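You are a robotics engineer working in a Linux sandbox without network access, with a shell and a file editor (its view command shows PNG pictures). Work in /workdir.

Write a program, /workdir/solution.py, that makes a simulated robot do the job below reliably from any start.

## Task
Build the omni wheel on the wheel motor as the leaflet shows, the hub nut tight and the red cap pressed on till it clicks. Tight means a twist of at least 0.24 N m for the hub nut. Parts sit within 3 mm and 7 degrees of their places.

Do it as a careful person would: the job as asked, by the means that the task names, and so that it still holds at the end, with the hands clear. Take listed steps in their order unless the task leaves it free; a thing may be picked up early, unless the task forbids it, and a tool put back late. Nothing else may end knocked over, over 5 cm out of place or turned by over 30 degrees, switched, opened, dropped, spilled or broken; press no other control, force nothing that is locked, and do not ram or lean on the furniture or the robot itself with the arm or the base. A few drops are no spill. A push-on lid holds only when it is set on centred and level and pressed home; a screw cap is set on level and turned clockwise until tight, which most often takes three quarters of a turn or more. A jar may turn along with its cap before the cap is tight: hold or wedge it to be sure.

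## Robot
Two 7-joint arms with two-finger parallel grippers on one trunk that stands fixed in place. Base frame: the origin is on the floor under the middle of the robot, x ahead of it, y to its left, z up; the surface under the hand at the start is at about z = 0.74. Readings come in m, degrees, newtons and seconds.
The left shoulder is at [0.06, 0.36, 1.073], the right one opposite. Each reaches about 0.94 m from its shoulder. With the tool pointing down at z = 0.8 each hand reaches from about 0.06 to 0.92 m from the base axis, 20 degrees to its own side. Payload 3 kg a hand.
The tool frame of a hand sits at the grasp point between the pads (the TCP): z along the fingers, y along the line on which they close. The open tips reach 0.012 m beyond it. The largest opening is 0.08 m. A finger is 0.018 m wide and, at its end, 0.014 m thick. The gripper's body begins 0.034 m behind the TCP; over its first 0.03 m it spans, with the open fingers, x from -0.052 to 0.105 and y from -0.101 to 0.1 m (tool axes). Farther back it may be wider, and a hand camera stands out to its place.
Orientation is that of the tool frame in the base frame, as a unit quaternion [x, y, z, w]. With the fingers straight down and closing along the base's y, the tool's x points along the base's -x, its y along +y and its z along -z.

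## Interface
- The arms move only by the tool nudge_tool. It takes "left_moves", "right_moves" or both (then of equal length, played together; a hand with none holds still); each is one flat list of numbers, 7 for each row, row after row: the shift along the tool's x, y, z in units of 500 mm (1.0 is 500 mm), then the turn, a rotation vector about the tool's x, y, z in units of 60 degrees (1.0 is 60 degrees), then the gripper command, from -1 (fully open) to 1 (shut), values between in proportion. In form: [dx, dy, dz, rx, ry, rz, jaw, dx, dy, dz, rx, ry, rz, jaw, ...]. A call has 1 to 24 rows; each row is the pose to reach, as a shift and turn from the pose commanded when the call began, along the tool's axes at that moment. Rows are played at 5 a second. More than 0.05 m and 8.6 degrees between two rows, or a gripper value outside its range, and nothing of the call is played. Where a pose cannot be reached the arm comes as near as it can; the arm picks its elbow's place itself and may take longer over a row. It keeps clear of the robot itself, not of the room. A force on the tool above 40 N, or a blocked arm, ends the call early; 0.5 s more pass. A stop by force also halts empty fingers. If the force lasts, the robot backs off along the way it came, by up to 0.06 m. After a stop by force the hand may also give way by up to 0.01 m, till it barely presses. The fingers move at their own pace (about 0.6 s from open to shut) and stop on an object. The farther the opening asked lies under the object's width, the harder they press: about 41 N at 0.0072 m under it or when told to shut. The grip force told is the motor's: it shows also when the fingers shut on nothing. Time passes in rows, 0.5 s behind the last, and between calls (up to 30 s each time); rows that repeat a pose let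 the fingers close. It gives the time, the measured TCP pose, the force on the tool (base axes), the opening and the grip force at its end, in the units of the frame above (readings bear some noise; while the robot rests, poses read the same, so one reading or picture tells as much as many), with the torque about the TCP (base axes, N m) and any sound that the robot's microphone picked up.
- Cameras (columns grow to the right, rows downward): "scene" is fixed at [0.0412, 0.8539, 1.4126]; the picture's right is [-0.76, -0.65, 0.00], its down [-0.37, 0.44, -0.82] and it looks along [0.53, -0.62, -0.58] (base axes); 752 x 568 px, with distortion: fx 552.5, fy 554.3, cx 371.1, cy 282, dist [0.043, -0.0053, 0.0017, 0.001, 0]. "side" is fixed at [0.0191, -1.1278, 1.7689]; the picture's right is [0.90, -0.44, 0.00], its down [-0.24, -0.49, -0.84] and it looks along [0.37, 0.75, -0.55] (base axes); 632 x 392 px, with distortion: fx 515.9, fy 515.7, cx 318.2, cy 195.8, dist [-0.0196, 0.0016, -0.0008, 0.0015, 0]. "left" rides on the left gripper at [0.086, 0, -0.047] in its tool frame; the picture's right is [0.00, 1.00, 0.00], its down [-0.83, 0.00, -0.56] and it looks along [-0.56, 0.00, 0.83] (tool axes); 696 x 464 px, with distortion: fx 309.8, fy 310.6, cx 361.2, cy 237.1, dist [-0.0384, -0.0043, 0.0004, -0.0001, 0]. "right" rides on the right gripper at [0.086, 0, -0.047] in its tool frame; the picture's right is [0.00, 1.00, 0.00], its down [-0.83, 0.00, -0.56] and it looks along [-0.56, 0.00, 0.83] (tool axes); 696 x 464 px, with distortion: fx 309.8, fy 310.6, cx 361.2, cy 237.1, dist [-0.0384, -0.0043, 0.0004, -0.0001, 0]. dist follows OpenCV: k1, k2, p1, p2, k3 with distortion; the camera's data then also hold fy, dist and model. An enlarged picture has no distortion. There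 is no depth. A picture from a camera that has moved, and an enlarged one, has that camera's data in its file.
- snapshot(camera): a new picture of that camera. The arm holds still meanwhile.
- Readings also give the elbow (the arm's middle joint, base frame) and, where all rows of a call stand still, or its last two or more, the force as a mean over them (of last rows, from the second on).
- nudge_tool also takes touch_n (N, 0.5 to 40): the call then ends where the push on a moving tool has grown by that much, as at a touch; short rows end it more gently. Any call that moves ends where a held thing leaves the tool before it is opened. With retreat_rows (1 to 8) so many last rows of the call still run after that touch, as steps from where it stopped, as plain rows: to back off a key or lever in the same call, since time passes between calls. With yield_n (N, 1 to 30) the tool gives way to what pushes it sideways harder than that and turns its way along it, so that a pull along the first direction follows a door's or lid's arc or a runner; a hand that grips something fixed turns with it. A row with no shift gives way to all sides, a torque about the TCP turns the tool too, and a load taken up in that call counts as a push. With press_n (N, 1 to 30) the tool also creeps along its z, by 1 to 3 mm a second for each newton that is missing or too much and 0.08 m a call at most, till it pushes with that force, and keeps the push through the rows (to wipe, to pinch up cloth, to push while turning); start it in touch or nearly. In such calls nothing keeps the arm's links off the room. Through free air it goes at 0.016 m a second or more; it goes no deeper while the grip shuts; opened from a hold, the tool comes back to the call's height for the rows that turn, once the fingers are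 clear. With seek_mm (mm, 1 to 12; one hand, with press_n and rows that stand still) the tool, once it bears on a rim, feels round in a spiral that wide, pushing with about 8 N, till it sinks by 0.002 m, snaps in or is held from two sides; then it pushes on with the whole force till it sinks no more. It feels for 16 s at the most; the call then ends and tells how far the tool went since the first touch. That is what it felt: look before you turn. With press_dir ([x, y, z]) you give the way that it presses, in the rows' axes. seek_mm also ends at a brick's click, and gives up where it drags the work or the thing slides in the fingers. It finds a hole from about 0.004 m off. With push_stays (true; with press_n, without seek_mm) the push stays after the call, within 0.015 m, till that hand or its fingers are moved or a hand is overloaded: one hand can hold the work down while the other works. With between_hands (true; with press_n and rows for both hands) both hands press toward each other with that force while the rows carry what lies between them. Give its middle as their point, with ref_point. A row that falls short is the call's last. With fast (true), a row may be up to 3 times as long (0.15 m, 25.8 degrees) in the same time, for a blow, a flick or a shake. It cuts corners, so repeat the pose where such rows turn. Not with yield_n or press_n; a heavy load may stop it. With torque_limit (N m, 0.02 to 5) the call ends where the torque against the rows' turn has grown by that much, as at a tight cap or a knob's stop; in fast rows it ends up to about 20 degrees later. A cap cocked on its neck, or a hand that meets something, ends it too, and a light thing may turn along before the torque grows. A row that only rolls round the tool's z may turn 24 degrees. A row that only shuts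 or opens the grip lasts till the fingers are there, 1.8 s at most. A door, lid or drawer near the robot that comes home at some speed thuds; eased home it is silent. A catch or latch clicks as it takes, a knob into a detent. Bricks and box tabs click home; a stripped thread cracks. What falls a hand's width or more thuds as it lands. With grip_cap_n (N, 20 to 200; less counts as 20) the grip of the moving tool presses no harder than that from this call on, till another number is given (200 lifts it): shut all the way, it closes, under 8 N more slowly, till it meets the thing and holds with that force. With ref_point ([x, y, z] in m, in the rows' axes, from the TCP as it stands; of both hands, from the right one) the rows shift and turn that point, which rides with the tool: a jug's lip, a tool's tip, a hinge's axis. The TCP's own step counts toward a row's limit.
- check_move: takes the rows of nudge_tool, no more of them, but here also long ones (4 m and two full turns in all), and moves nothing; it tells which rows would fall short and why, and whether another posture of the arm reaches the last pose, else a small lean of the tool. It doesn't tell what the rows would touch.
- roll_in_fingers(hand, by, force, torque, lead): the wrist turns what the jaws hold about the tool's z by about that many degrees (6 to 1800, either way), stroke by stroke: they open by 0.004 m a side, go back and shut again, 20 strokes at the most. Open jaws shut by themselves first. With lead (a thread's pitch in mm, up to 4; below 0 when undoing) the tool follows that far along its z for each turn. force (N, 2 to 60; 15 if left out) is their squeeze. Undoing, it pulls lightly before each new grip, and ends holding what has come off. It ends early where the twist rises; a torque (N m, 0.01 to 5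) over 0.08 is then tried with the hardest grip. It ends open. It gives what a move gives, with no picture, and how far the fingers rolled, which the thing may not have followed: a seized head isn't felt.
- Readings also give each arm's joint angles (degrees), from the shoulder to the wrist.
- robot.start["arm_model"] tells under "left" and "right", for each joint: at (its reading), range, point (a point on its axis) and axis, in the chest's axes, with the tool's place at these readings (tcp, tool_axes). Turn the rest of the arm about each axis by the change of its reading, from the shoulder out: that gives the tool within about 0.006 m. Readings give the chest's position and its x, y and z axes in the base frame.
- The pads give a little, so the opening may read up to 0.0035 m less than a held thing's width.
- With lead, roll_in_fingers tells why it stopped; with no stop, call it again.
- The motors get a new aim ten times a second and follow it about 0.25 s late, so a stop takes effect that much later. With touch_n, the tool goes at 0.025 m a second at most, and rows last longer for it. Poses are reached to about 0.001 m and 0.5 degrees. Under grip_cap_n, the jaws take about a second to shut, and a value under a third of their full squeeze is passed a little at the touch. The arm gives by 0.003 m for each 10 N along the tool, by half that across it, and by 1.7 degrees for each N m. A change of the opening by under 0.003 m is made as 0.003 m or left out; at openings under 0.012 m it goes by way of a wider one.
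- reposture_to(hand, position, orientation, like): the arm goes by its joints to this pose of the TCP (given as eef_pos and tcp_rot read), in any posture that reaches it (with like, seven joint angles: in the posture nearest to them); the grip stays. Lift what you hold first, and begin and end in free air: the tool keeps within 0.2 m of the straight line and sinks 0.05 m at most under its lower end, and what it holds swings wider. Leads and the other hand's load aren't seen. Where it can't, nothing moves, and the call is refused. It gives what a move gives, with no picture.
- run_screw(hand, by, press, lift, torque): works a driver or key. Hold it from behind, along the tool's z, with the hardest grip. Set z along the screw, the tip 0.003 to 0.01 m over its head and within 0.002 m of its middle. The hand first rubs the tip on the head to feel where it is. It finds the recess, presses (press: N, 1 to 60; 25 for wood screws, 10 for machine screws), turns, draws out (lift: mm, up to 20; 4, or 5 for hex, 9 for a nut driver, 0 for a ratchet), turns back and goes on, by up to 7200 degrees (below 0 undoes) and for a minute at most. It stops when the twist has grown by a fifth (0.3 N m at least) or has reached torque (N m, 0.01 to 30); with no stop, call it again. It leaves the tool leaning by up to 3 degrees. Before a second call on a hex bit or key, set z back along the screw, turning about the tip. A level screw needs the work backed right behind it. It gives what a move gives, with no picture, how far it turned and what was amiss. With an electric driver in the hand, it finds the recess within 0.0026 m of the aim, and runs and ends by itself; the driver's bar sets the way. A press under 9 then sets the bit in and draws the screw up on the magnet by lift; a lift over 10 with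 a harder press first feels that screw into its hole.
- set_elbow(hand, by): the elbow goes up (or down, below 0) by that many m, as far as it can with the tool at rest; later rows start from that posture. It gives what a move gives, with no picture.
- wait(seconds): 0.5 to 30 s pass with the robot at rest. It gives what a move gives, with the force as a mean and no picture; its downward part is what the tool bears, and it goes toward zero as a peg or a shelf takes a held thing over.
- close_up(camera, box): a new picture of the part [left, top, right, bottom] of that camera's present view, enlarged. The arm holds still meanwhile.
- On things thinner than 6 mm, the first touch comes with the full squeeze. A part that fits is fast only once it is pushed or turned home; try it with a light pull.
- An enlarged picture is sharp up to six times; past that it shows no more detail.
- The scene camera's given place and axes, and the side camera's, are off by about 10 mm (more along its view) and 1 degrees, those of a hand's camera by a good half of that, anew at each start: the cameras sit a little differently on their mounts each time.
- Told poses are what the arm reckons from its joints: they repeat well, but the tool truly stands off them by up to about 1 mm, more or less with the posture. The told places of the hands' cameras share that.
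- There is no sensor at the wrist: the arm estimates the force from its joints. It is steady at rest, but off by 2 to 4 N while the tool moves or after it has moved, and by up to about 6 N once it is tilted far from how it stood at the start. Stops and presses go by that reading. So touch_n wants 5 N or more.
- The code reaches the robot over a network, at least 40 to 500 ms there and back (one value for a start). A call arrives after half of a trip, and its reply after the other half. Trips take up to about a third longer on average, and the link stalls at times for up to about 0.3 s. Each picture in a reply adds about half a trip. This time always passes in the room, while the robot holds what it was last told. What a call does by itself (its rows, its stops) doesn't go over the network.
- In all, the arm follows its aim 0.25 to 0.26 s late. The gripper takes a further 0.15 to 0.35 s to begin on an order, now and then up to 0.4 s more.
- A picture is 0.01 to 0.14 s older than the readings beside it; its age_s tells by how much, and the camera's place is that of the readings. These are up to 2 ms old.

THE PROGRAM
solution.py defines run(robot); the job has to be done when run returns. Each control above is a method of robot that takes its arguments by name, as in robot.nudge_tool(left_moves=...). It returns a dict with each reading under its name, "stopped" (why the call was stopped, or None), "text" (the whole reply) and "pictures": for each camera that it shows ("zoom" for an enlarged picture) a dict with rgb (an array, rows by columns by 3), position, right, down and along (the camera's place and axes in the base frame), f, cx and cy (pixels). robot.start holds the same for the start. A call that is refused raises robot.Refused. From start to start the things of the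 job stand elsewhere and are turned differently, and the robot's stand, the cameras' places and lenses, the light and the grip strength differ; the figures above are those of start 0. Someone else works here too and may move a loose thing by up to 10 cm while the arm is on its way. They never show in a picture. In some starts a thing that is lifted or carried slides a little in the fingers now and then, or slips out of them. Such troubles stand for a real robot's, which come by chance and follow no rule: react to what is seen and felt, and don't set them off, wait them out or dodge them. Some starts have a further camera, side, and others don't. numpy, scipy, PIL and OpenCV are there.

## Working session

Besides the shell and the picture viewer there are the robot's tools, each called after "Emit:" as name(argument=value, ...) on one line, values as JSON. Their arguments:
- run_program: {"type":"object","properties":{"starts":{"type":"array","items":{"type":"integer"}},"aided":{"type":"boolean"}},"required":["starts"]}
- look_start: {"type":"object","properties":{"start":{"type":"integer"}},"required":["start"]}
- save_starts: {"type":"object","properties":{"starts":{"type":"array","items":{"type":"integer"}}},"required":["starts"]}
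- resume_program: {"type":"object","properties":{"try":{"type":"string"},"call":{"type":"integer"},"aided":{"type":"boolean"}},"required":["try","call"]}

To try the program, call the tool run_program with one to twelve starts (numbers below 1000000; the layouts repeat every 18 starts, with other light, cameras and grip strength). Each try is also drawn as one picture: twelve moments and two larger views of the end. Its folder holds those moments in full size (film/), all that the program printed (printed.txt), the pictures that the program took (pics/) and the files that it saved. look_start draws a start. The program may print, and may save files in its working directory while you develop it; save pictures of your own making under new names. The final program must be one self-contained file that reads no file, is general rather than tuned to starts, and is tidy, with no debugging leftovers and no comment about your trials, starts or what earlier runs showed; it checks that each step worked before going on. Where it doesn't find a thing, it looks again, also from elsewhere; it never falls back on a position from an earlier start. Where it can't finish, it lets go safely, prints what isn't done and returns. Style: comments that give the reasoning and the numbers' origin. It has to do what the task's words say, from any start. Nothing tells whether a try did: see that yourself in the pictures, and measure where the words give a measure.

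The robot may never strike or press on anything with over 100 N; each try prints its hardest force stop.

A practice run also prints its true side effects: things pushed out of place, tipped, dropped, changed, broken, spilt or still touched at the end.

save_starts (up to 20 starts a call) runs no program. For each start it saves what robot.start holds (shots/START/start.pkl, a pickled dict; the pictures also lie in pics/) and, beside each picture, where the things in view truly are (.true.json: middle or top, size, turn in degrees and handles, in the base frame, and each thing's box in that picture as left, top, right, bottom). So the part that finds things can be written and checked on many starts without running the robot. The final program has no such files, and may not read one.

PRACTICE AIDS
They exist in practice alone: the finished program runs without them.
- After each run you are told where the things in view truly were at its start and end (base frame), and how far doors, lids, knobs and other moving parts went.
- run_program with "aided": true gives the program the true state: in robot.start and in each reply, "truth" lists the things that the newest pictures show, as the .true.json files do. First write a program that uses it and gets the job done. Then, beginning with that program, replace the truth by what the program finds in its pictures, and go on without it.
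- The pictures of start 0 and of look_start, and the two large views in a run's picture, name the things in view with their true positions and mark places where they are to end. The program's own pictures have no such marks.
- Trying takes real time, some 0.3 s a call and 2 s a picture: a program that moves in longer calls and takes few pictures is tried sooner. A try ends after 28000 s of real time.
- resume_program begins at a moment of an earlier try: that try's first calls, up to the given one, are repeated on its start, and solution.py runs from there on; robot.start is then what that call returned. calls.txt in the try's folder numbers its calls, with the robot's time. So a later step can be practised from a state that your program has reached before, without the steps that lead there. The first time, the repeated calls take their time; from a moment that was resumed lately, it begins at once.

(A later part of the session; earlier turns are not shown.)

View /workdir/dev/s.png

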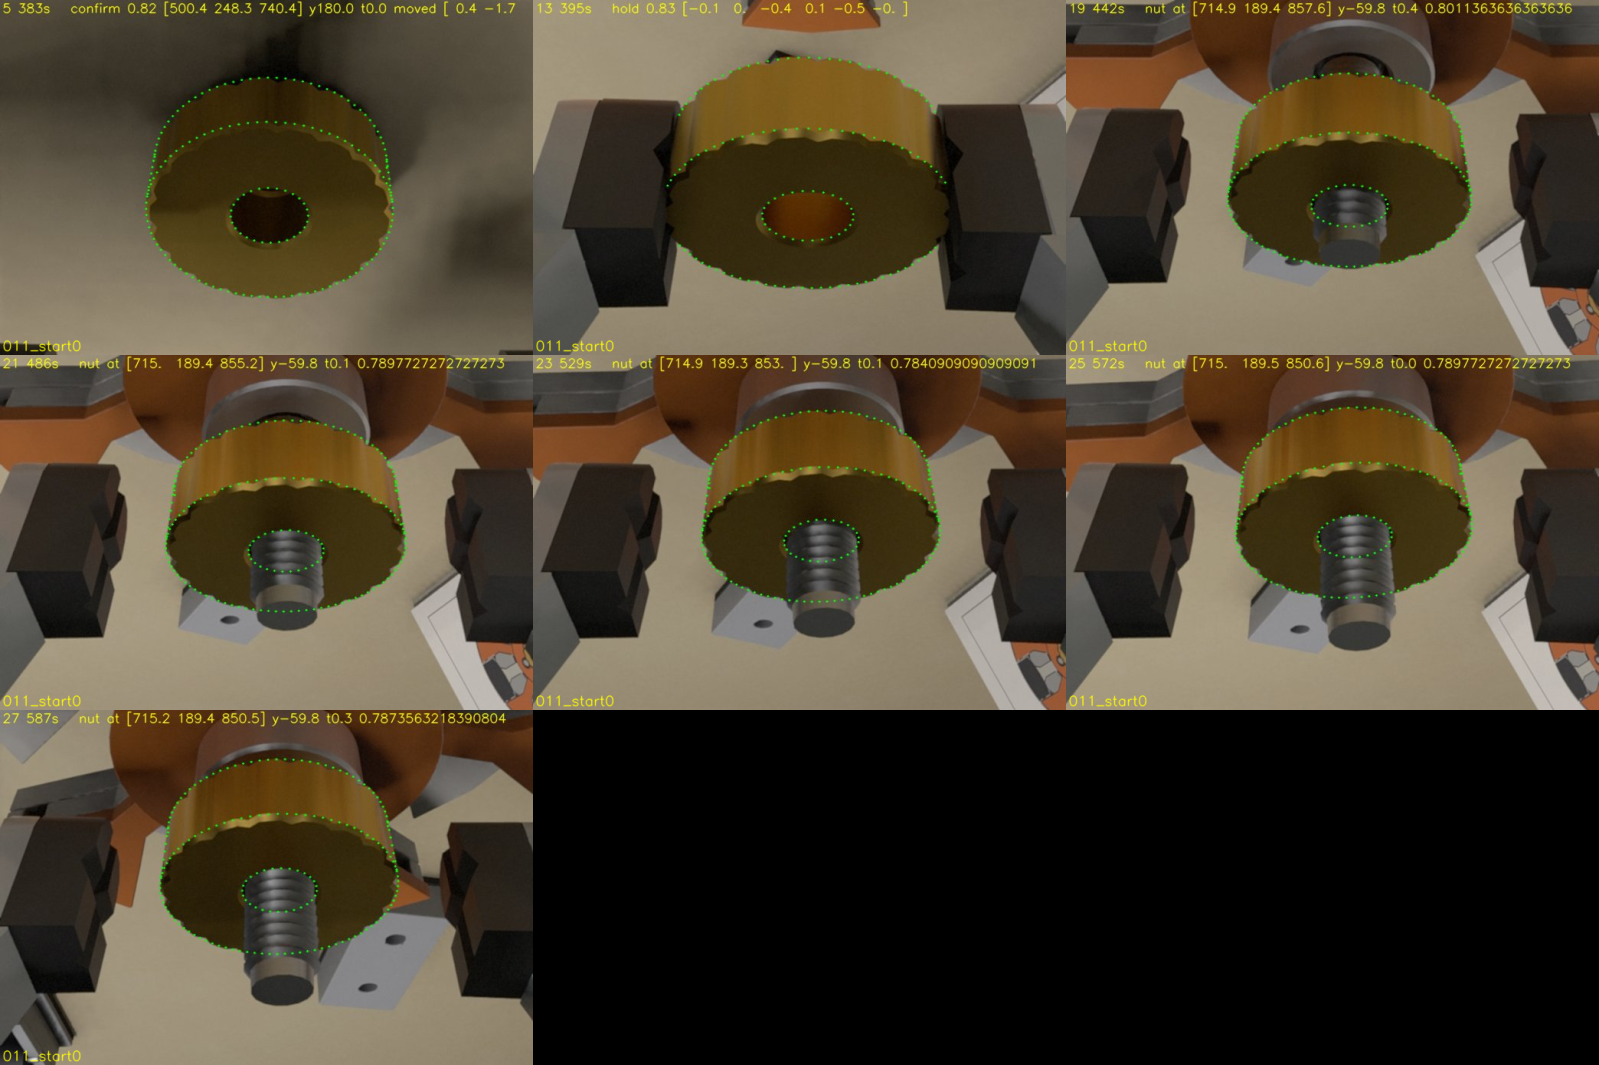

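```bash
cd /workdir; ls; wc -l src/*.py dev/*; cat src/a_base.py src/b_shape.py
```

```text
dev
pics
runs
shots
solution.py
src
start0
      81 src/a_base.py
     127 src/b_shape.py
     158 src/c_parts.py
     195 src/d_fit.py
     100 src/e_find.py
     230 src/f_arm.py
     230 src/g_bench.py
     108 src/h_plan.py
     193 src/i_build.py
       9 dev/_res.py
      47 dev/ba0.py
      47 dev/ba1.py
      34 dev/cal.py
      35 dev/cal2.py
      11 dev/cal_T.pkl
      57 dev/common.py
      18 dev/feas.py
      28 dev/geo1.py
      35 dev/geo2.py
      52 dev/geo3.py
      17 dev/geo4.py
      53 dev/lib0.py
       5 dev/m1.py
      37 dev/main_cal.py
      30 dev/meas0.py
       1 dev/mk.sh
      14 dev/mkres.py
      40 dev/off.py
      51 dev/rec.py
    7382 dev/s.png
      11 dev/seen.py
      17 dev/sheet.py
   12030 dev/sheet_left0.png
   11834 dev/sheet_left1.png
   11780 dev/sheet_right0.png
   12075 dev/sheet_right1.png
   12375 dev/sheet_scene0.png
   12632 dev/sheet_scene1.png
      17 dev/t.py
   82196 total
from dataclasses import dataclass
from functools import cached_property

import cv2
import numpy as np
from scipy.spatial.transform import Rotation

MM = 0.001
UP = np.array([0.0, 0.0, 1.0])


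# --------------------------------------------------------------------------
# Poses: 4 x 4 matrices, lengths in metres, angles in degrees
# --------------------------------------------------------------------------

def pose(axes=None, at=(0, 0, 0)):
    T = np.eye(4)
    if axes is not None:
        T[:3, :3] = axes
    T[:3, 3] = at
    return T


def shift(x=0.0, y=0.0, z=0.0):
    return pose(at=(x, y, z))


def turn(axis, degrees):
    c, s = np.cos(np.radians(degrees)), np.sin(np.radians(degrees))
    i, j = {"x": (1, 2), "y": (2, 0), "z": (0, 1)}[axis]
    T = np.eye(4)
    T[i, i], T[i, j], T[j, i], T[j, j] = c, -s, s, c
    return T


def inv(T):
    return pose(T[:3, :3].T, -T[:3, :3].T @ T[:3, 3])


def carry(T, points):
    return np.asarray(points) @ T[:3, :3].T + T[:3, 3]


def raised(T, height):
    return shift(z=height) @ T


def unit(v):
    return v / np.maximum(np.linalg.norm(v, axis=-1, keepdims=True), 1e-12)


def nudged(T, step):
    """T after a shift and a turn (rotation vector, radians) about its origin, in the outer axes."""
    return pose(Rotation.from_rotvec(step[3:]).as_matrix() @ T[:3, :3], T[:3, 3] + step[:3])


def step_between(A, B):
    """The step for which nudged(A, step) is B."""
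    return np.r_[B[:3, 3] - A[:3, 3], Rotation.from_matrix(B[:3, :3] @ A[:3, :3].T).as_rotvec()]


def apart(A, B):
    """Distance and angle between two poses."""
    step = step_between(A, B)
    return np.linalg.norm(step[:3]), np.degrees(np.linalg.norm(step[3:]))


def heading(v):
    return np.degrees(np.arctan2(v[1], v[0]))


def levelled(T):
    return shift(*T[:3, 3]) @ turn("z", heading(T[:3, 0]))


def angle_between(a, b):
    return np.degrees(np.arccos(np.clip(unit(a) @ unit(b), -1, 1)))


def wrapped(degrees):
    return (degrees + 180) % 360 - 180


# --------------------------------------------------------------------------
# Shapes: the edges that a thing shows and the convex solids that hide them
# --------------------------------------------------------------------------

class Shape:
    """Built in millimetres, kept in metres. `spacing` is the gap between edge samples."""

    def __init__(self, spacing=2.0):
        self.spacing = spacing
        self.points = np.zeros((0, 3))
        self.tangents = np.zeros((0, 3))
        self.cones = []   # (frame, heights, radii, slope): their outline depends on the eye
        self.solids = []  # rows (normal, offset); inside where normal . p < offset in every row
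        self.corners = np.zeros((0, 3))  # of the solids

    def _edge(self, points, tangents, frame):
        frame = np.eye(4) if frame is None else frame
        self.points = np.r_[self.points, carry(frame, points * MM)]
        self.tangents = np.r_[self.tangents, unit(tangents) @ frame[:3, :3].T]

    def _fractions(self, length, least=2):
        n = max(least, int(length / self.spacing + 0.37))
        return (np.arange(n) + 0.5) / n

    def line(self, a, b, frame=None):
        a, b = np.array(a, float), np.array(b, float)
        t = self._fractions(np.linalg.norm(b - a))[:, None]
        self._edge(a + t * (b - a), np.tile(b - a, (len(t), 1)), frame)
        return self

    def ring(self, radius, z, x=0.0, y=0.0, frame=None):
        a = 2 * np.pi * self._fractions(2 * np.pi * radius, 16)
        self._edge(np.c_[x + radius * np.cos(a), y + radius * np.sin(a), np.full(len(a), z)],
                   np.c_[-np.sin(a), np.cos(a), np.zeros(len(a))], frame)
        return self

    def solid(self, corners, z0, z1, frame=None):
        """A prism over an anticlockwise convex polygon, without edges."""
        frame = np.eye(4) if frame is None else frame
        corners = np.array(corners, float) * MM
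        along = unit(np.roll(corners, -1, 0) - corners)
        normals = np.r_[np.c_[along[:, 1], -along[:, 0], np.zeros(len(along))], [UP, -UP]]
        offsets = np.r_[(normals[:-2, :2] * corners).sum(1), z1 * MM, -z0 * MM]
        normals = normals @ frame[:3, :3].T
        self.solids.append(np.c_[normals, offsets + normals @ frame[:3, 3]])
        for z in (z0, z1):
            self.corners = np.r_[self.corners, carry(frame, np.c_[corners, np.full(len(corners), z * MM)])]
        return self

    def outline(self, corners, heights, frame=None):
        """An open polygon's edges at each of the heights."""
        for z in heights:
            for a, b in zip(corners, corners[1:]):
                self.line((*a, z), (*b, z), frame)
        return self

    def box(self, x0, x1, y0, y1, z0, z1, edges_at=(), frame=None):
        corners = [(x0, y0), (x1, y0), (x1, y1), (x0, y1)]
        return self.solid(corners, z0, z1, frame).outline(corners + corners[:1], edges_at, frame)

    def lathe(self, profile, frame=None):
        """A round body from (radius, z) pairs with rising z."""
        a = np.arange(16) * np.pi / 8
        for (r0, z0), (r1, z1) in zip(profile, profile[1:]):
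            t = self._fractions(z1 - z0)
            self.cones.append((np.eye(4) if frame is None else frame, (z0 + t * (z1 - z0)) * MM,
                               (r0 + t * (r1 - r0)) * MM, (r1 - r0) / (z1 - z0)))
            self.solid(min(r0, r1) * np.c_[np.cos(a), np.sin(a)], z0, z1, frame)
        return self

    def add(self, other, frame, edges=True):
        if edges:
            self._edge(other.points / MM, other.tangents, frame)
            self.cones += [(frame @ own, *rest) for own, *rest in other.cones]
        for planes in other.solids:
            normals = planes[:, :3] @ frame[:3, :3].T
            self.solids.append(np.c_[normals, planes[:, 3] + normals @ frame[:3, 3]])
        self.corners = np.r_[self.corners, carry(frame, other.corners)]
        return self

    @cached_property
    def cloud(self):
        """Points all over the shape, no two in one 3 mm cell, to keep a hand clear of."""
        a = np.arange(12) * np.pi / 6
        rounds = [carry(frame, np.c_[np.outer(r, np.cos(a)).ravel(), np.outer(r, np.sin(a)).ravel(), np.repeat(z, 12)])
                  for frame, z, r, _ in self.cones]
        points = np.concatenate([self.corners, self.points, *rounds])
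        return points[np.unique(np.rint(points / (3 * MM)), axis=0, return_index=True)[1]]

    def edges_from(self, eye):
        """Sharp edges and the outlines of round bodies, for an eye in the shape's own frame."""
        points, tangents = [self.points], [self.tangents]
        for frame, z, r, slope in self.cones:
            e = carry(inv(frame), eye)
            graze = (r[0] + slope * (e[2] - z[0])) / max(np.hypot(e[0], e[1]), 1e-9)
            if abs(graze) < 0.95:
                for a in np.arctan2(e[1], e[0]) + np.arccos(graze) * np.array([1, -1]):
                    along = frame[:3, :3] @ unit(np.array([slope * np.cos(a), slope * np.sin(a), 1]))
                    points.append(carry(frame, np.c_[r * np.cos(a), r * np.sin(a), z]))
                    tangents.append(np.tile(along, (len(z), 1)))
        return np.concatenate(points), np.concatenate(tangents)

    def hides(self, points, eye):
        """Which points lie behind a solid. Solids shrink by 0.1 mm so as not to hide their own edges."""
        hidden = np.zeros(len(points), bool)
        passing = np.linalg.norm(np.cross(eye, unit(points - eye)), axis=1)
        if passing.min(initial=np.inf) > np.linalg.norm(self.corners, axis=1).max(initial=0):
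            return hidden
        for planes in self.solids:
            out_point = points @ planes[:, :3].T - planes[:, 3] + 0.1 * MM
            out_eye = planes[:, :3] @ eye - planes[:, 3] + 0.1 * MM
            rows = np.flatnonzero(~hidden & ~((out_point > 0) & (out_eye > 0)).any(1))
            out_point = out_point[rows]
            crossing = out_point / (out_point - out_eye + 1e-15)
            enter = np.where(out_point > 0, crossing, 0).max(1)
            leave = np.where(out_eye > 0, crossing, 1).min(1)
            hidden[rows] = enter < leave
        return hidden

    def distance(self, points):
        """A lower bound of each point's distance from the solids, negative inside."""
        least = np.full(len(points), np.inf)
        for planes in self.solids:
            least = np.minimum(least, (points @ planes[:, :3].T - planes[:, 3]).max(1))
        return least
```

```bash
cd /workdir; cat src/c_parts.py src/d_fit.py
```

```text
# --------------------------------------------------------------------------
# The kit and the hand. Sizes in mm, triangulated from enlarged pictures.
# A thing's origin is the middle of its underside, z up; rollers and dowels
# have theirs in the centre, z along the axis. x runs through the dowel holes.
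# --------------------------------------------------------------------------

FLANGE_TOP = 52.0
THREAD_START = 107.3
SHAFT_TOP = 138.0
DOWEL_RADIUS_ON_HUB = 19.0
DOWEL_HALF = 28.0
ROLLER_CIRCLE = 62.0    # from the shaft to a roller's axis
ROLLER_RADIUS = 11.0
PLATE_HEIGHT = {"blue plate": 12.0, "white plate": 22.0, "orange plate": 14.0}
FIRST_SPOKE = {"blue plate": 0, "white plate": 30, "orange plate": 30}  # of the top star, degrees from x
RING_HEIGHT = {"spacer": 9.0, "nut": 14.0, "cap": 20.0}
RING_WIDTH = {"spacer": 28.0, "nut": 34.0, "cap": 21.0}


def motor_shape():
    shape = Shape(2.5).box(-54.8, 54.8, -54.8, 54.8, 0, 8, edges_at=(0, 8))
    for x in (-44, 44):
        for y in (-44, 44):
            shape.ring(4, 8.6, x, y)
    shape.lathe([(31.8, 8), (31.8, 34)]).ring(31.8, 8)
    shape.lathe([(27.9, 37.8), (27.9, FLANGE_TOP)]).ring(27.9, 37.8).ring(27.9, FLANGE_TOP)
    for side in (-1, 1):
        shape.ring(4.2, FLANGE_TOP, side * DOWEL_RADIUS_ON_HUB)
    shape.lathe([(6, FLANGE_TOP), (6, THREAD_START)]).ring(6, THREAD_START)
    return shape.lathe([(4.9, THREAD_START + 1), (4.9, SHAFT_TOP - 1)]).ring(3.8, SHAFT_TOP)


def add_star(shape, first, z0, z1, notched):
    """Six spokes: a 9 mm neck, then a head whose sides run along the 38 mm gap for a roller."""
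    def by_gap(out, side):
        return tuple(carry(turn("z", 30), [out, -side, 0])[:2])

    def mirrored(corners):
        return [(x, -y) for x, y in corners]

    root, knee, corner, tip = (28.65, 4.47), by_gap(42.2, 19.2), by_gap(69.4, 19.2), (72.05, 0)
    notch = [by_gap(59.2, 19.2), by_gap(59.2, 24.9), by_gap(65, 24.9), by_gap(65, 19.2)] if notched else []
    for k in range(6):
        frame = turn("z", first + 60 * k)
        for corners, z in (([root, knee, corner, tip], z0), ([root, knee, *notch, corner, tip], z1)):
            shape.outline(corners, [z], frame).outline(mirrored(corners), [z], frame)
        shape.box(25, 50, -4.47, 4.47, z0, z1, frame=frame)
        shape.solid([*mirrored([knee, corner]), tip, corner, knee], z0, z1, frame)


def plate_shape(name):
    top = PLATE_HEIGHT[name]
    shape = Shape().lathe([(29, 0), (29, top)]).ring(29, 0).ring(29, top).ring(6.4, top)
    for side in (-1, 1):
        shape.ring(4.5, top, side * DOWEL_RADIUS_ON_HUB)
    if name != "orange plate":  # a thick star with notches for the rollers' pins
        add_star(shape, FIRST_SPOKE[name], top - 11.8, top - 0.1, True)
    if name != "blue plate":    # a thin star that closes the notches of the plate below
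        add_star(shape, 0 if name == "white plate" else 30, 0, 4, False)
    return shape


def roller_shape():
    shape = Shape(1.2).lathe([(ROLLER_RADIUS - 2.3 * t * t, 18 * t) for t in np.linspace(-1, 1, 7)])
    shape.lathe([(2, -23.7), (2, -18)]).lathe([(2, 18), (2, 23.7)])
    return shape.ring(8.7, -18).ring(8.7, 18).ring(1.7, -23.9).ring(1.7, 23.9)


def dowel_shape():
    shape = Shape(1.2).lathe([(4, 1.2 - DOWEL_HALF), (4, DOWEL_HALF - 1.2)])
    for end in (-1, 1):
        shape.ring(4, end * (DOWEL_HALF - 1.2)).ring(2.9, end * DOWEL_HALF)
    return shape


def spacer_shape():
    return Shape(1.2).lathe([(14, 0), (14, 9)]).ring(14, 0.3).ring(14, 8.8).ring(6.4, 9).ring(6.4, 0)


def nut_shape():
    """A knurled disc on a collar."""
    shape = Shape(1.2).lathe([(9.7, 0), (9.7, 5)]).lathe([(17, 5), (17, 14)])
    return shape.ring(9.7, 0).ring(17, 5).ring(17, 14).ring(5.35, 14).ring(5.35, 0)


def cap_shape():
    radius, top = RING_WIDTH["cap"] / 2, RING_HEIGHT["cap"]
    return Shape(1.2).lathe([(radius, 0), (radius, top - 3)]).ring(radius, 0.2).ring(radius - 0.6, top - 1.4)


def rack_shape():
    shape = Shape(4).box(-66, 66, -129.6, 129.6, 0, 4.8, edges_at=(0, 4.8))
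    for x in (-56.2, -11.8, 11.8, 56.2):
        shape.box(x - 3, x + 3, -129.6, 129.6, 4.8, 20.5, edges_at=[20.5])
    return shape


def block_shape():
    return Shape().box(-42, 42, -20, 20, 0, 19.6, edges_at=(0, 4.2, 19.6)).ring(4.8, 19.6, -22).ring(4.8, 19.6, 22)


def leaflet_shape():
    """An A3 sheet at 60 degrees, with the wedge under it; the origin is at its foot, x behind."""
    slope = shift(z=4 * MM) @ turn("y", -60)
    shape = Shape(6).outline([(300, 210), (0, 210), (0, -210), (300, -210)], [0], slope)
    shape.cloud = carry(slope, np.mgrid[0:311:10, -210:211:10, 0:1].reshape(3, -1).T * MM)
    return shape.solid([(-2, 0), (165, 0), (155, 272)], -210, 210, turn("x", 90))


SHAPES = {"motor": motor_shape(), "rack": rack_shape(), "block": block_shape(), "leaflet": leaflet_shape(),
          "roller": roller_shape(), "dowel": dowel_shape(), "cap": cap_shape(),
          "spacer": spacer_shape(), "nut": nut_shape(),
          **{name: plate_shape(name) for name in PLATE_HEIGHT}}
LYING = turn("y", 90)  # lays a roller along x
CONTENTS = {"rack": ("roller", [shift(x * MM, (k - 2.5) * 42 * MM, 19.3 * MM) @ LYING
                                for k in range(6) for x in (-34, 34)]),
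            "block": ("dowel", [shift(x * MM, 0, (4 + DOWEL_HALF) * MM) for x in (-22, 22)])}

# The hand camera's told pose in the tool frame.
CAMERA_MOUNT = shift(0.0858, 0, -0.0467) @ turn("y", -34.24) @ turn("z", 90)
FINGERTIP = 12.2 * MM  # beyond the TCP


def both_fingers(finger, opening):
    mirror = np.diag([1.0, -1, 1, 1])
    return Shape().add(finger, shift(y=opening / 2)).add(finger, mirror @ shift(y=opening / 2))


def finger_edges(opening):
    """The edges of the fingers that the hand's own camera sees; y counts outward from a pad's face."""
    finger = Shape(0.8).line((7.9, 1, 10.3), (7.9, 13, 10.3)).line((-7.3, 1, -6.4), (-7.3, 7, -6.4))
    for y in (9.5, 14.3):
        finger.line((9.1, y, -4.9), (9.1, y, 8.1))
    finger.line((9.1, 15.5, -6.1), (10.8, 26.3, -24.9)).line((9.1, 8.4, -6.1), (10.8, 18, -24.9))
    return both_fingers(finger.line((-8.3, 8.3, -6.4), (-10, 18, -24.9)), opening)


def finger_solids(opening, margin=1.0):
    """The room that the fingers take, in the tool frame."""
    across = pose(np.array([[0, 0, 1], [1, 0, 0], [0, 1, 0]]))  # polygons in (y, z), drawn out along x
    finger = Shape().box(-8.8 - margin, 8.8 + margin, -margin / 2, 14.5 + margin, -6 - margin, 12.2 + margin / 2)
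    finger.solid([(8 - margin, -5), (18 - margin, -25), (18 - margin, -40), (26.5 + margin, -40),
                  (26.5 + margin, -24), (15.5 + margin, -5)], -10 - margin, 10 + margin, across)
    return both_fingers(finger, opening)


def hand_body():
    """Palm, plug box, camera, its stalk and the wrist, in the tool frame."""
    side = turn("x", 90)  # polygons in (x, z), drawn out along y
    shape = Shape().solid([(-30, -100), (30, -100), (22, -50), (18, -34), (-18, -34), (-22, -50)], -104, 104, side)
    shape.box(-52, -20, -45, 45, -94, -54).box(66, 105, -18, 18, -75, -34)
    shape.solid([(22, -105), (34, -120), (95, -65), (80, -50)], -10, 10, side)
    return shape.lathe([(50, -260), (50, -100)])


HAND_BODY = hand_body()


# --------------------------------------------------------------------------
# Fitting shapes to pictures
# --------------------------------------------------------------------------

class View:
    """An undistorted picture with its camera's pose (x right, y down, z along)."""

    def __init__(self, picture):
        self.f, self.centre = picture["f"], np.array([picture["cx"], picture["cy"]])
        self.rgb = np.ascontiguousarray(picture["rgb"])
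        self.size = np.array(self.rgb.shape[1::-1])
        if picture.get("dist") is not None:
            ideal = np.array([[self.f, 0, self.centre[0]], [0, self.f, self.centre[1]], [0, 0, 1]])
            lens = ideal.copy()
            lens[1, 1] = picture.get("fy", self.f)
            maps = cv2.initUndistortRectifyMap(lens, np.array(picture["dist"], float), None, ideal,
                                               tuple(self.size.tolist()), cv2.CV_32FC1)
            self.rgb = cv2.remap(self.rgb, *maps, cv2.INTER_CUBIC, borderMode=cv2.BORDER_REPLICATE)
        axes = Rotation.from_matrix(np.c_[picture["right"], picture["down"], picture["along"]])
        self.camera = pose(axes.as_matrix(), picture["position"])
        self.blinds = []  # (shape, pose) of what is known to stand in the way
        self._slopes = None

    @property
    def eye(self):
        return self.camera[:3, 3]

    def project(self, points):
        local = (np.asarray(points) - self.eye) @ self.camera[:3, :3]
        depth = np.maximum(local[..., 2], 1e-3)
        return self.f * local[..., :2] / depth[..., None] + self.centre, depth

    def inside(self, pixels, margin=4):
        return ((pixels > margin) & (pixels < self.size - 1 - margin)).all(-1)

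    def sees(self, points, blinds=()):
        seen = self.inside(self.project(points)[0])
        for shape, T in [*self.blinds, *blinds]:
            back = inv(T)
            seen[seen] = ~shape.hides(carry(back, points[seen]), carry(back, self.eye))
        return seen

    def slopes(self):
        """Gradients (x, y) of brightness and two hues, in units of the picture's own grain.

        Dividing by the light round about makes an edge in a shadow count like one in full light."""
        if self._slopes is None:
            fine = cv2.GaussianBlur(self.rgb.astype(np.float32), (0, 0), 1.0)
            light = cv2.GaussianBlur(fine, (0, 0), 10) + 25
            mix = np.float32([[0.33, 0.34, 0.33], [0.5, 0, -0.5], [-0.25, 0.5, -0.25]])
            gx, gy = (cv2.transform(cv2.Sobel(fine, cv2.CV_32F, *d, scale=0.125) / light, mix)
                      for d in ((1, 0), (0, 1)))
            grain = 1.5 * np.median(np.abs(gx[::3, ::3]), axis=(0, 1)) + 0.0012
            self._slopes = gx / grain, gy / grain
        return self._slopes


def sample(image, pixels):
    """Bilinear look-up of a two-dimensional array of pixel positions."""
    return cv2.remap(image, np.asarray(pixels, np.float32), None, cv2.INTER_LINEAR)


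def visible_edges(shape, T, view, blinds=()):
    """The shape's edge samples that the view can see: points, pixels, normals, pixels a metre."""
    points, tangents = shape.edges_from(carry(inv(T), view.eye))
    points, tangents = carry(T, points), tangents @ T[:3, :3].T
    seen = view.sees(points, [*blinds, (shape, T)])
    points, tangents = points[seen], tangents[seen]
    pixels, depth = view.project(points)
    along = unit(view.project(points + 1e-4 * tangents)[0] - pixels)
    return points, pixels, np.c_[-along[:, 1], along[:, 0]], view.f / depth


def match_edges(view, pixels, normals, reach):
    """For each sample the offset of the best picture edge along its normal, and a weight 0..1."""
    span = int(min(2 * reach.max(), 60)) + 2
    offsets = np.arange(-span, span + 1.0)
    along = np.c_[normals[:, 1], -normals[:, 0]]
    line = pixels[:, None] + offsets[:, None] * normals[:, None]
    gx, gy = (sum(sample(g, line + side * along[:, None]) for side in (-2, 0, 2)) / 3
              for g in view.slopes())
    nx, ny = normals[:, 0, None, None], normals[:, 1, None, None]
    across = np.linalg.norm(gx * nx + gy * ny, axis=2)
    skew = np.linalg.norm(gy * nx - gx * ny, axis=2)[:, 1:-1]
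    before, here, after = across[:, :-2], across[:, 1:-1], across[:, 2:]
    # An edge is a peak of 2.5 grains or more that runs the model's way within about 27 degrees.
    peak = (here >= before) & (here > after) & (here > 2.5) & (here > 2 * skew)
    merit = peak * np.sqrt(here) * np.exp(-0.5 * (offsets[1:-1] / reach[:, None]) ** 2)
    best = np.arange(len(pixels)), merit.argmax(1)
    before, here, after = before[best], here[best], after[best]
    fine = 0.5 * (after - before) / np.maximum(2 * here - before - after, 1e-6)
    return (offsets[1:-1][best[1]] + np.clip(fine, -0.5, 0.5),
            (merit[best] > 0.1) * np.minimum(here / 8, 1))


def edge_equations(shape, T, view, blinds, reach):
    """One round of matching: points, d(offset)/d(point), offsets (px), weights, pixels a metre."""
    points, pixels, normals, scale = visible_edges(shape, T, view, blinds)
    if not len(points):
        return points, points, scale, scale, scale
    offset, weight = match_edges(view, pixels, normals, np.maximum(reach * scale, 1.2))
    lean = ((pixels - view.centre) * normals).sum(1) / view.f
    return points, (np.c_[normals, -lean] * scale[:, None]) @ view.camera[:3, :3].T, offset, weight, scale


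def robust_solve(rows, offset, weight, width, so_far):
    """The step that explains the offsets, outliers beyond `width` fading out (Cauchy).

    The unknowns are scaled so that `so_far` plus the step is expected within one.
    Neighbouring samples share their errors, so each counts a quarter."""
    step = np.zeros(rows.shape[1])
    for _ in range(6):
        w = 0.25 * weight / (width ** 2 + (offset - rows @ step) ** 2)
        step = np.linalg.solve((rows.T * w) @ rows + np.eye(len(step)), (rows.T * w) @ offset - so_far)
    return step


def leeway(shifts, turns, axes=None):
    """How far a pose may be off: mm along and degrees about the given axes."""
    spread = np.diag(np.r_[np.multiply(shifts, MM), np.radians(turns)])
    return spread if axes is None else np.kron(np.eye(2), axes[:3, :3]) @ spread


def edge_support(shape, T, views, blinds=(), within=0.35 * MM):
    """The share of the shape's visible edges that the pictures bear out."""
    hits = []
    for view in views:
        _, _, offset, weight, scale = edge_equations(shape, T, view, blinds, within)
        hits.append((weight > 0) & (np.abs(offset) < np.maximum(within * scale, 1.0)))
    hits = np.concatenate(hits)
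    return hits.sum() / max(len(hits), 20)


def fit(shape, T, views, spread, blinds=(), reach=2 * MM):
    """The pose near T whose edges lie on the pictures', and its edge support."""
    total = np.zeros(6)
    for size in np.geomspace(reach, 0.3 * MM, 6):
        points, pull, offset, weight, scale = map(np.concatenate, zip(
            *(edge_equations(shape, T, view, blinds, size) for view in views)))
        if len(points) < 8:
            return T, 0.0
        rows = np.c_[pull, np.cross(points - T[:3, 3], pull)] @ spread
        step = robust_solve(rows, offset, weight, np.maximum(0.5 * size * scale, 0.5), total)
        total += step
        T = nudged(T, spread @ step)
    return T, edge_support(shape, T, views, blinds)


def edge_maps(view, blur):
    """For eight directions, how much of an edge lies within about `blur` pixels of each pixel."""
    gx, gy = view.slopes()
    xx, xy, yy = (gx * gx).sum(2), (gx * gy).sum(2), (gy * gy).sum(2)
    strength = np.clip((np.sqrt(xx + yy) - 3) / 8, 0, 1)
    direction = np.arctan2(2 * xy, xx - yy)
    maps = []
    for k in range(8):
        agree = np.clip((np.cos(direction - k * np.pi / 4) - 0.6) / 0.3, 0, 1)
        grown = cv2.dilate(np.float32(strength * agree), np.ones((2 * int(blur / 2) + 1,) * 2, np.uint8))
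        maps.append(cv2.GaussianBlur(grown, (0, 0), max(blur / 2, 0.5)))
    return np.array(maps)


def sweep(shape, guesses, shifts, grid, view, blinds=(), keep=3):
    """The best few of all guesses moved by all shifts, by the edges near them. `grid`: their spacing."""
    maps = edge_maps(view, 0.7 * grid * view.f / view.project(guesses[0][:3, 3])[1].clip(0.04))
    ranked = []
    for T in guesses:
        points, _, normals, _ = visible_edges(shape, T, view, blinds)
        if len(points) < 8:
            continue
        thin = slice(None, None, len(points) // 250 + 1)
        kind = np.rint(np.arctan2(normals[thin, 1], normals[thin, 0]) * 8 / np.pi).astype(int) % 8
        pixels = view.project(points[thin] + shifts[:, None])[0]
        u, v = np.moveaxis(np.rint(pixels).clip(0, view.size - 1).astype(int), 2, 0)
        merit = (maps[kind, v, u] * view.inside(pixels)).sum(1) / (len(kind) + 10)
        for _ in range(keep):
            best = merit.argmax()
            ranked.append((merit[best], shift(*shifts[best]) @ T))
            merit[np.linalg.norm(shifts - shifts[best], axis=1) < 2.5 * grid] = 0
    return [T for _, T in sorted(ranked, key=lambda item: -item[0])[:keep]]


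def disc_of_shifts(radius, grid, axes=np.eye(3)[:2]):
    line = np.arange(-int(radius / grid), int(radius / grid) + 1) * grid
    flat = np.stack(np.meshgrid(line, line), -1).reshape(-1, 2)
    return flat[np.linalg.norm(flat, axis=1) <= radius + 1e-9] @ axes


def search(shape, guesses, shifts, grid, view, spread, blinds=(), keep=3):
    """Sweep, then fit the best few; the winner's pose and edge support."""
    fits = [fit(shape, T, [view], spread, blinds, grid)
            for T in sweep(shape, guesses, shifts, grid, view, blinds, keep)]
    return max(fits, key=lambda found: found[1], default=(guesses[0], 0.0))
```

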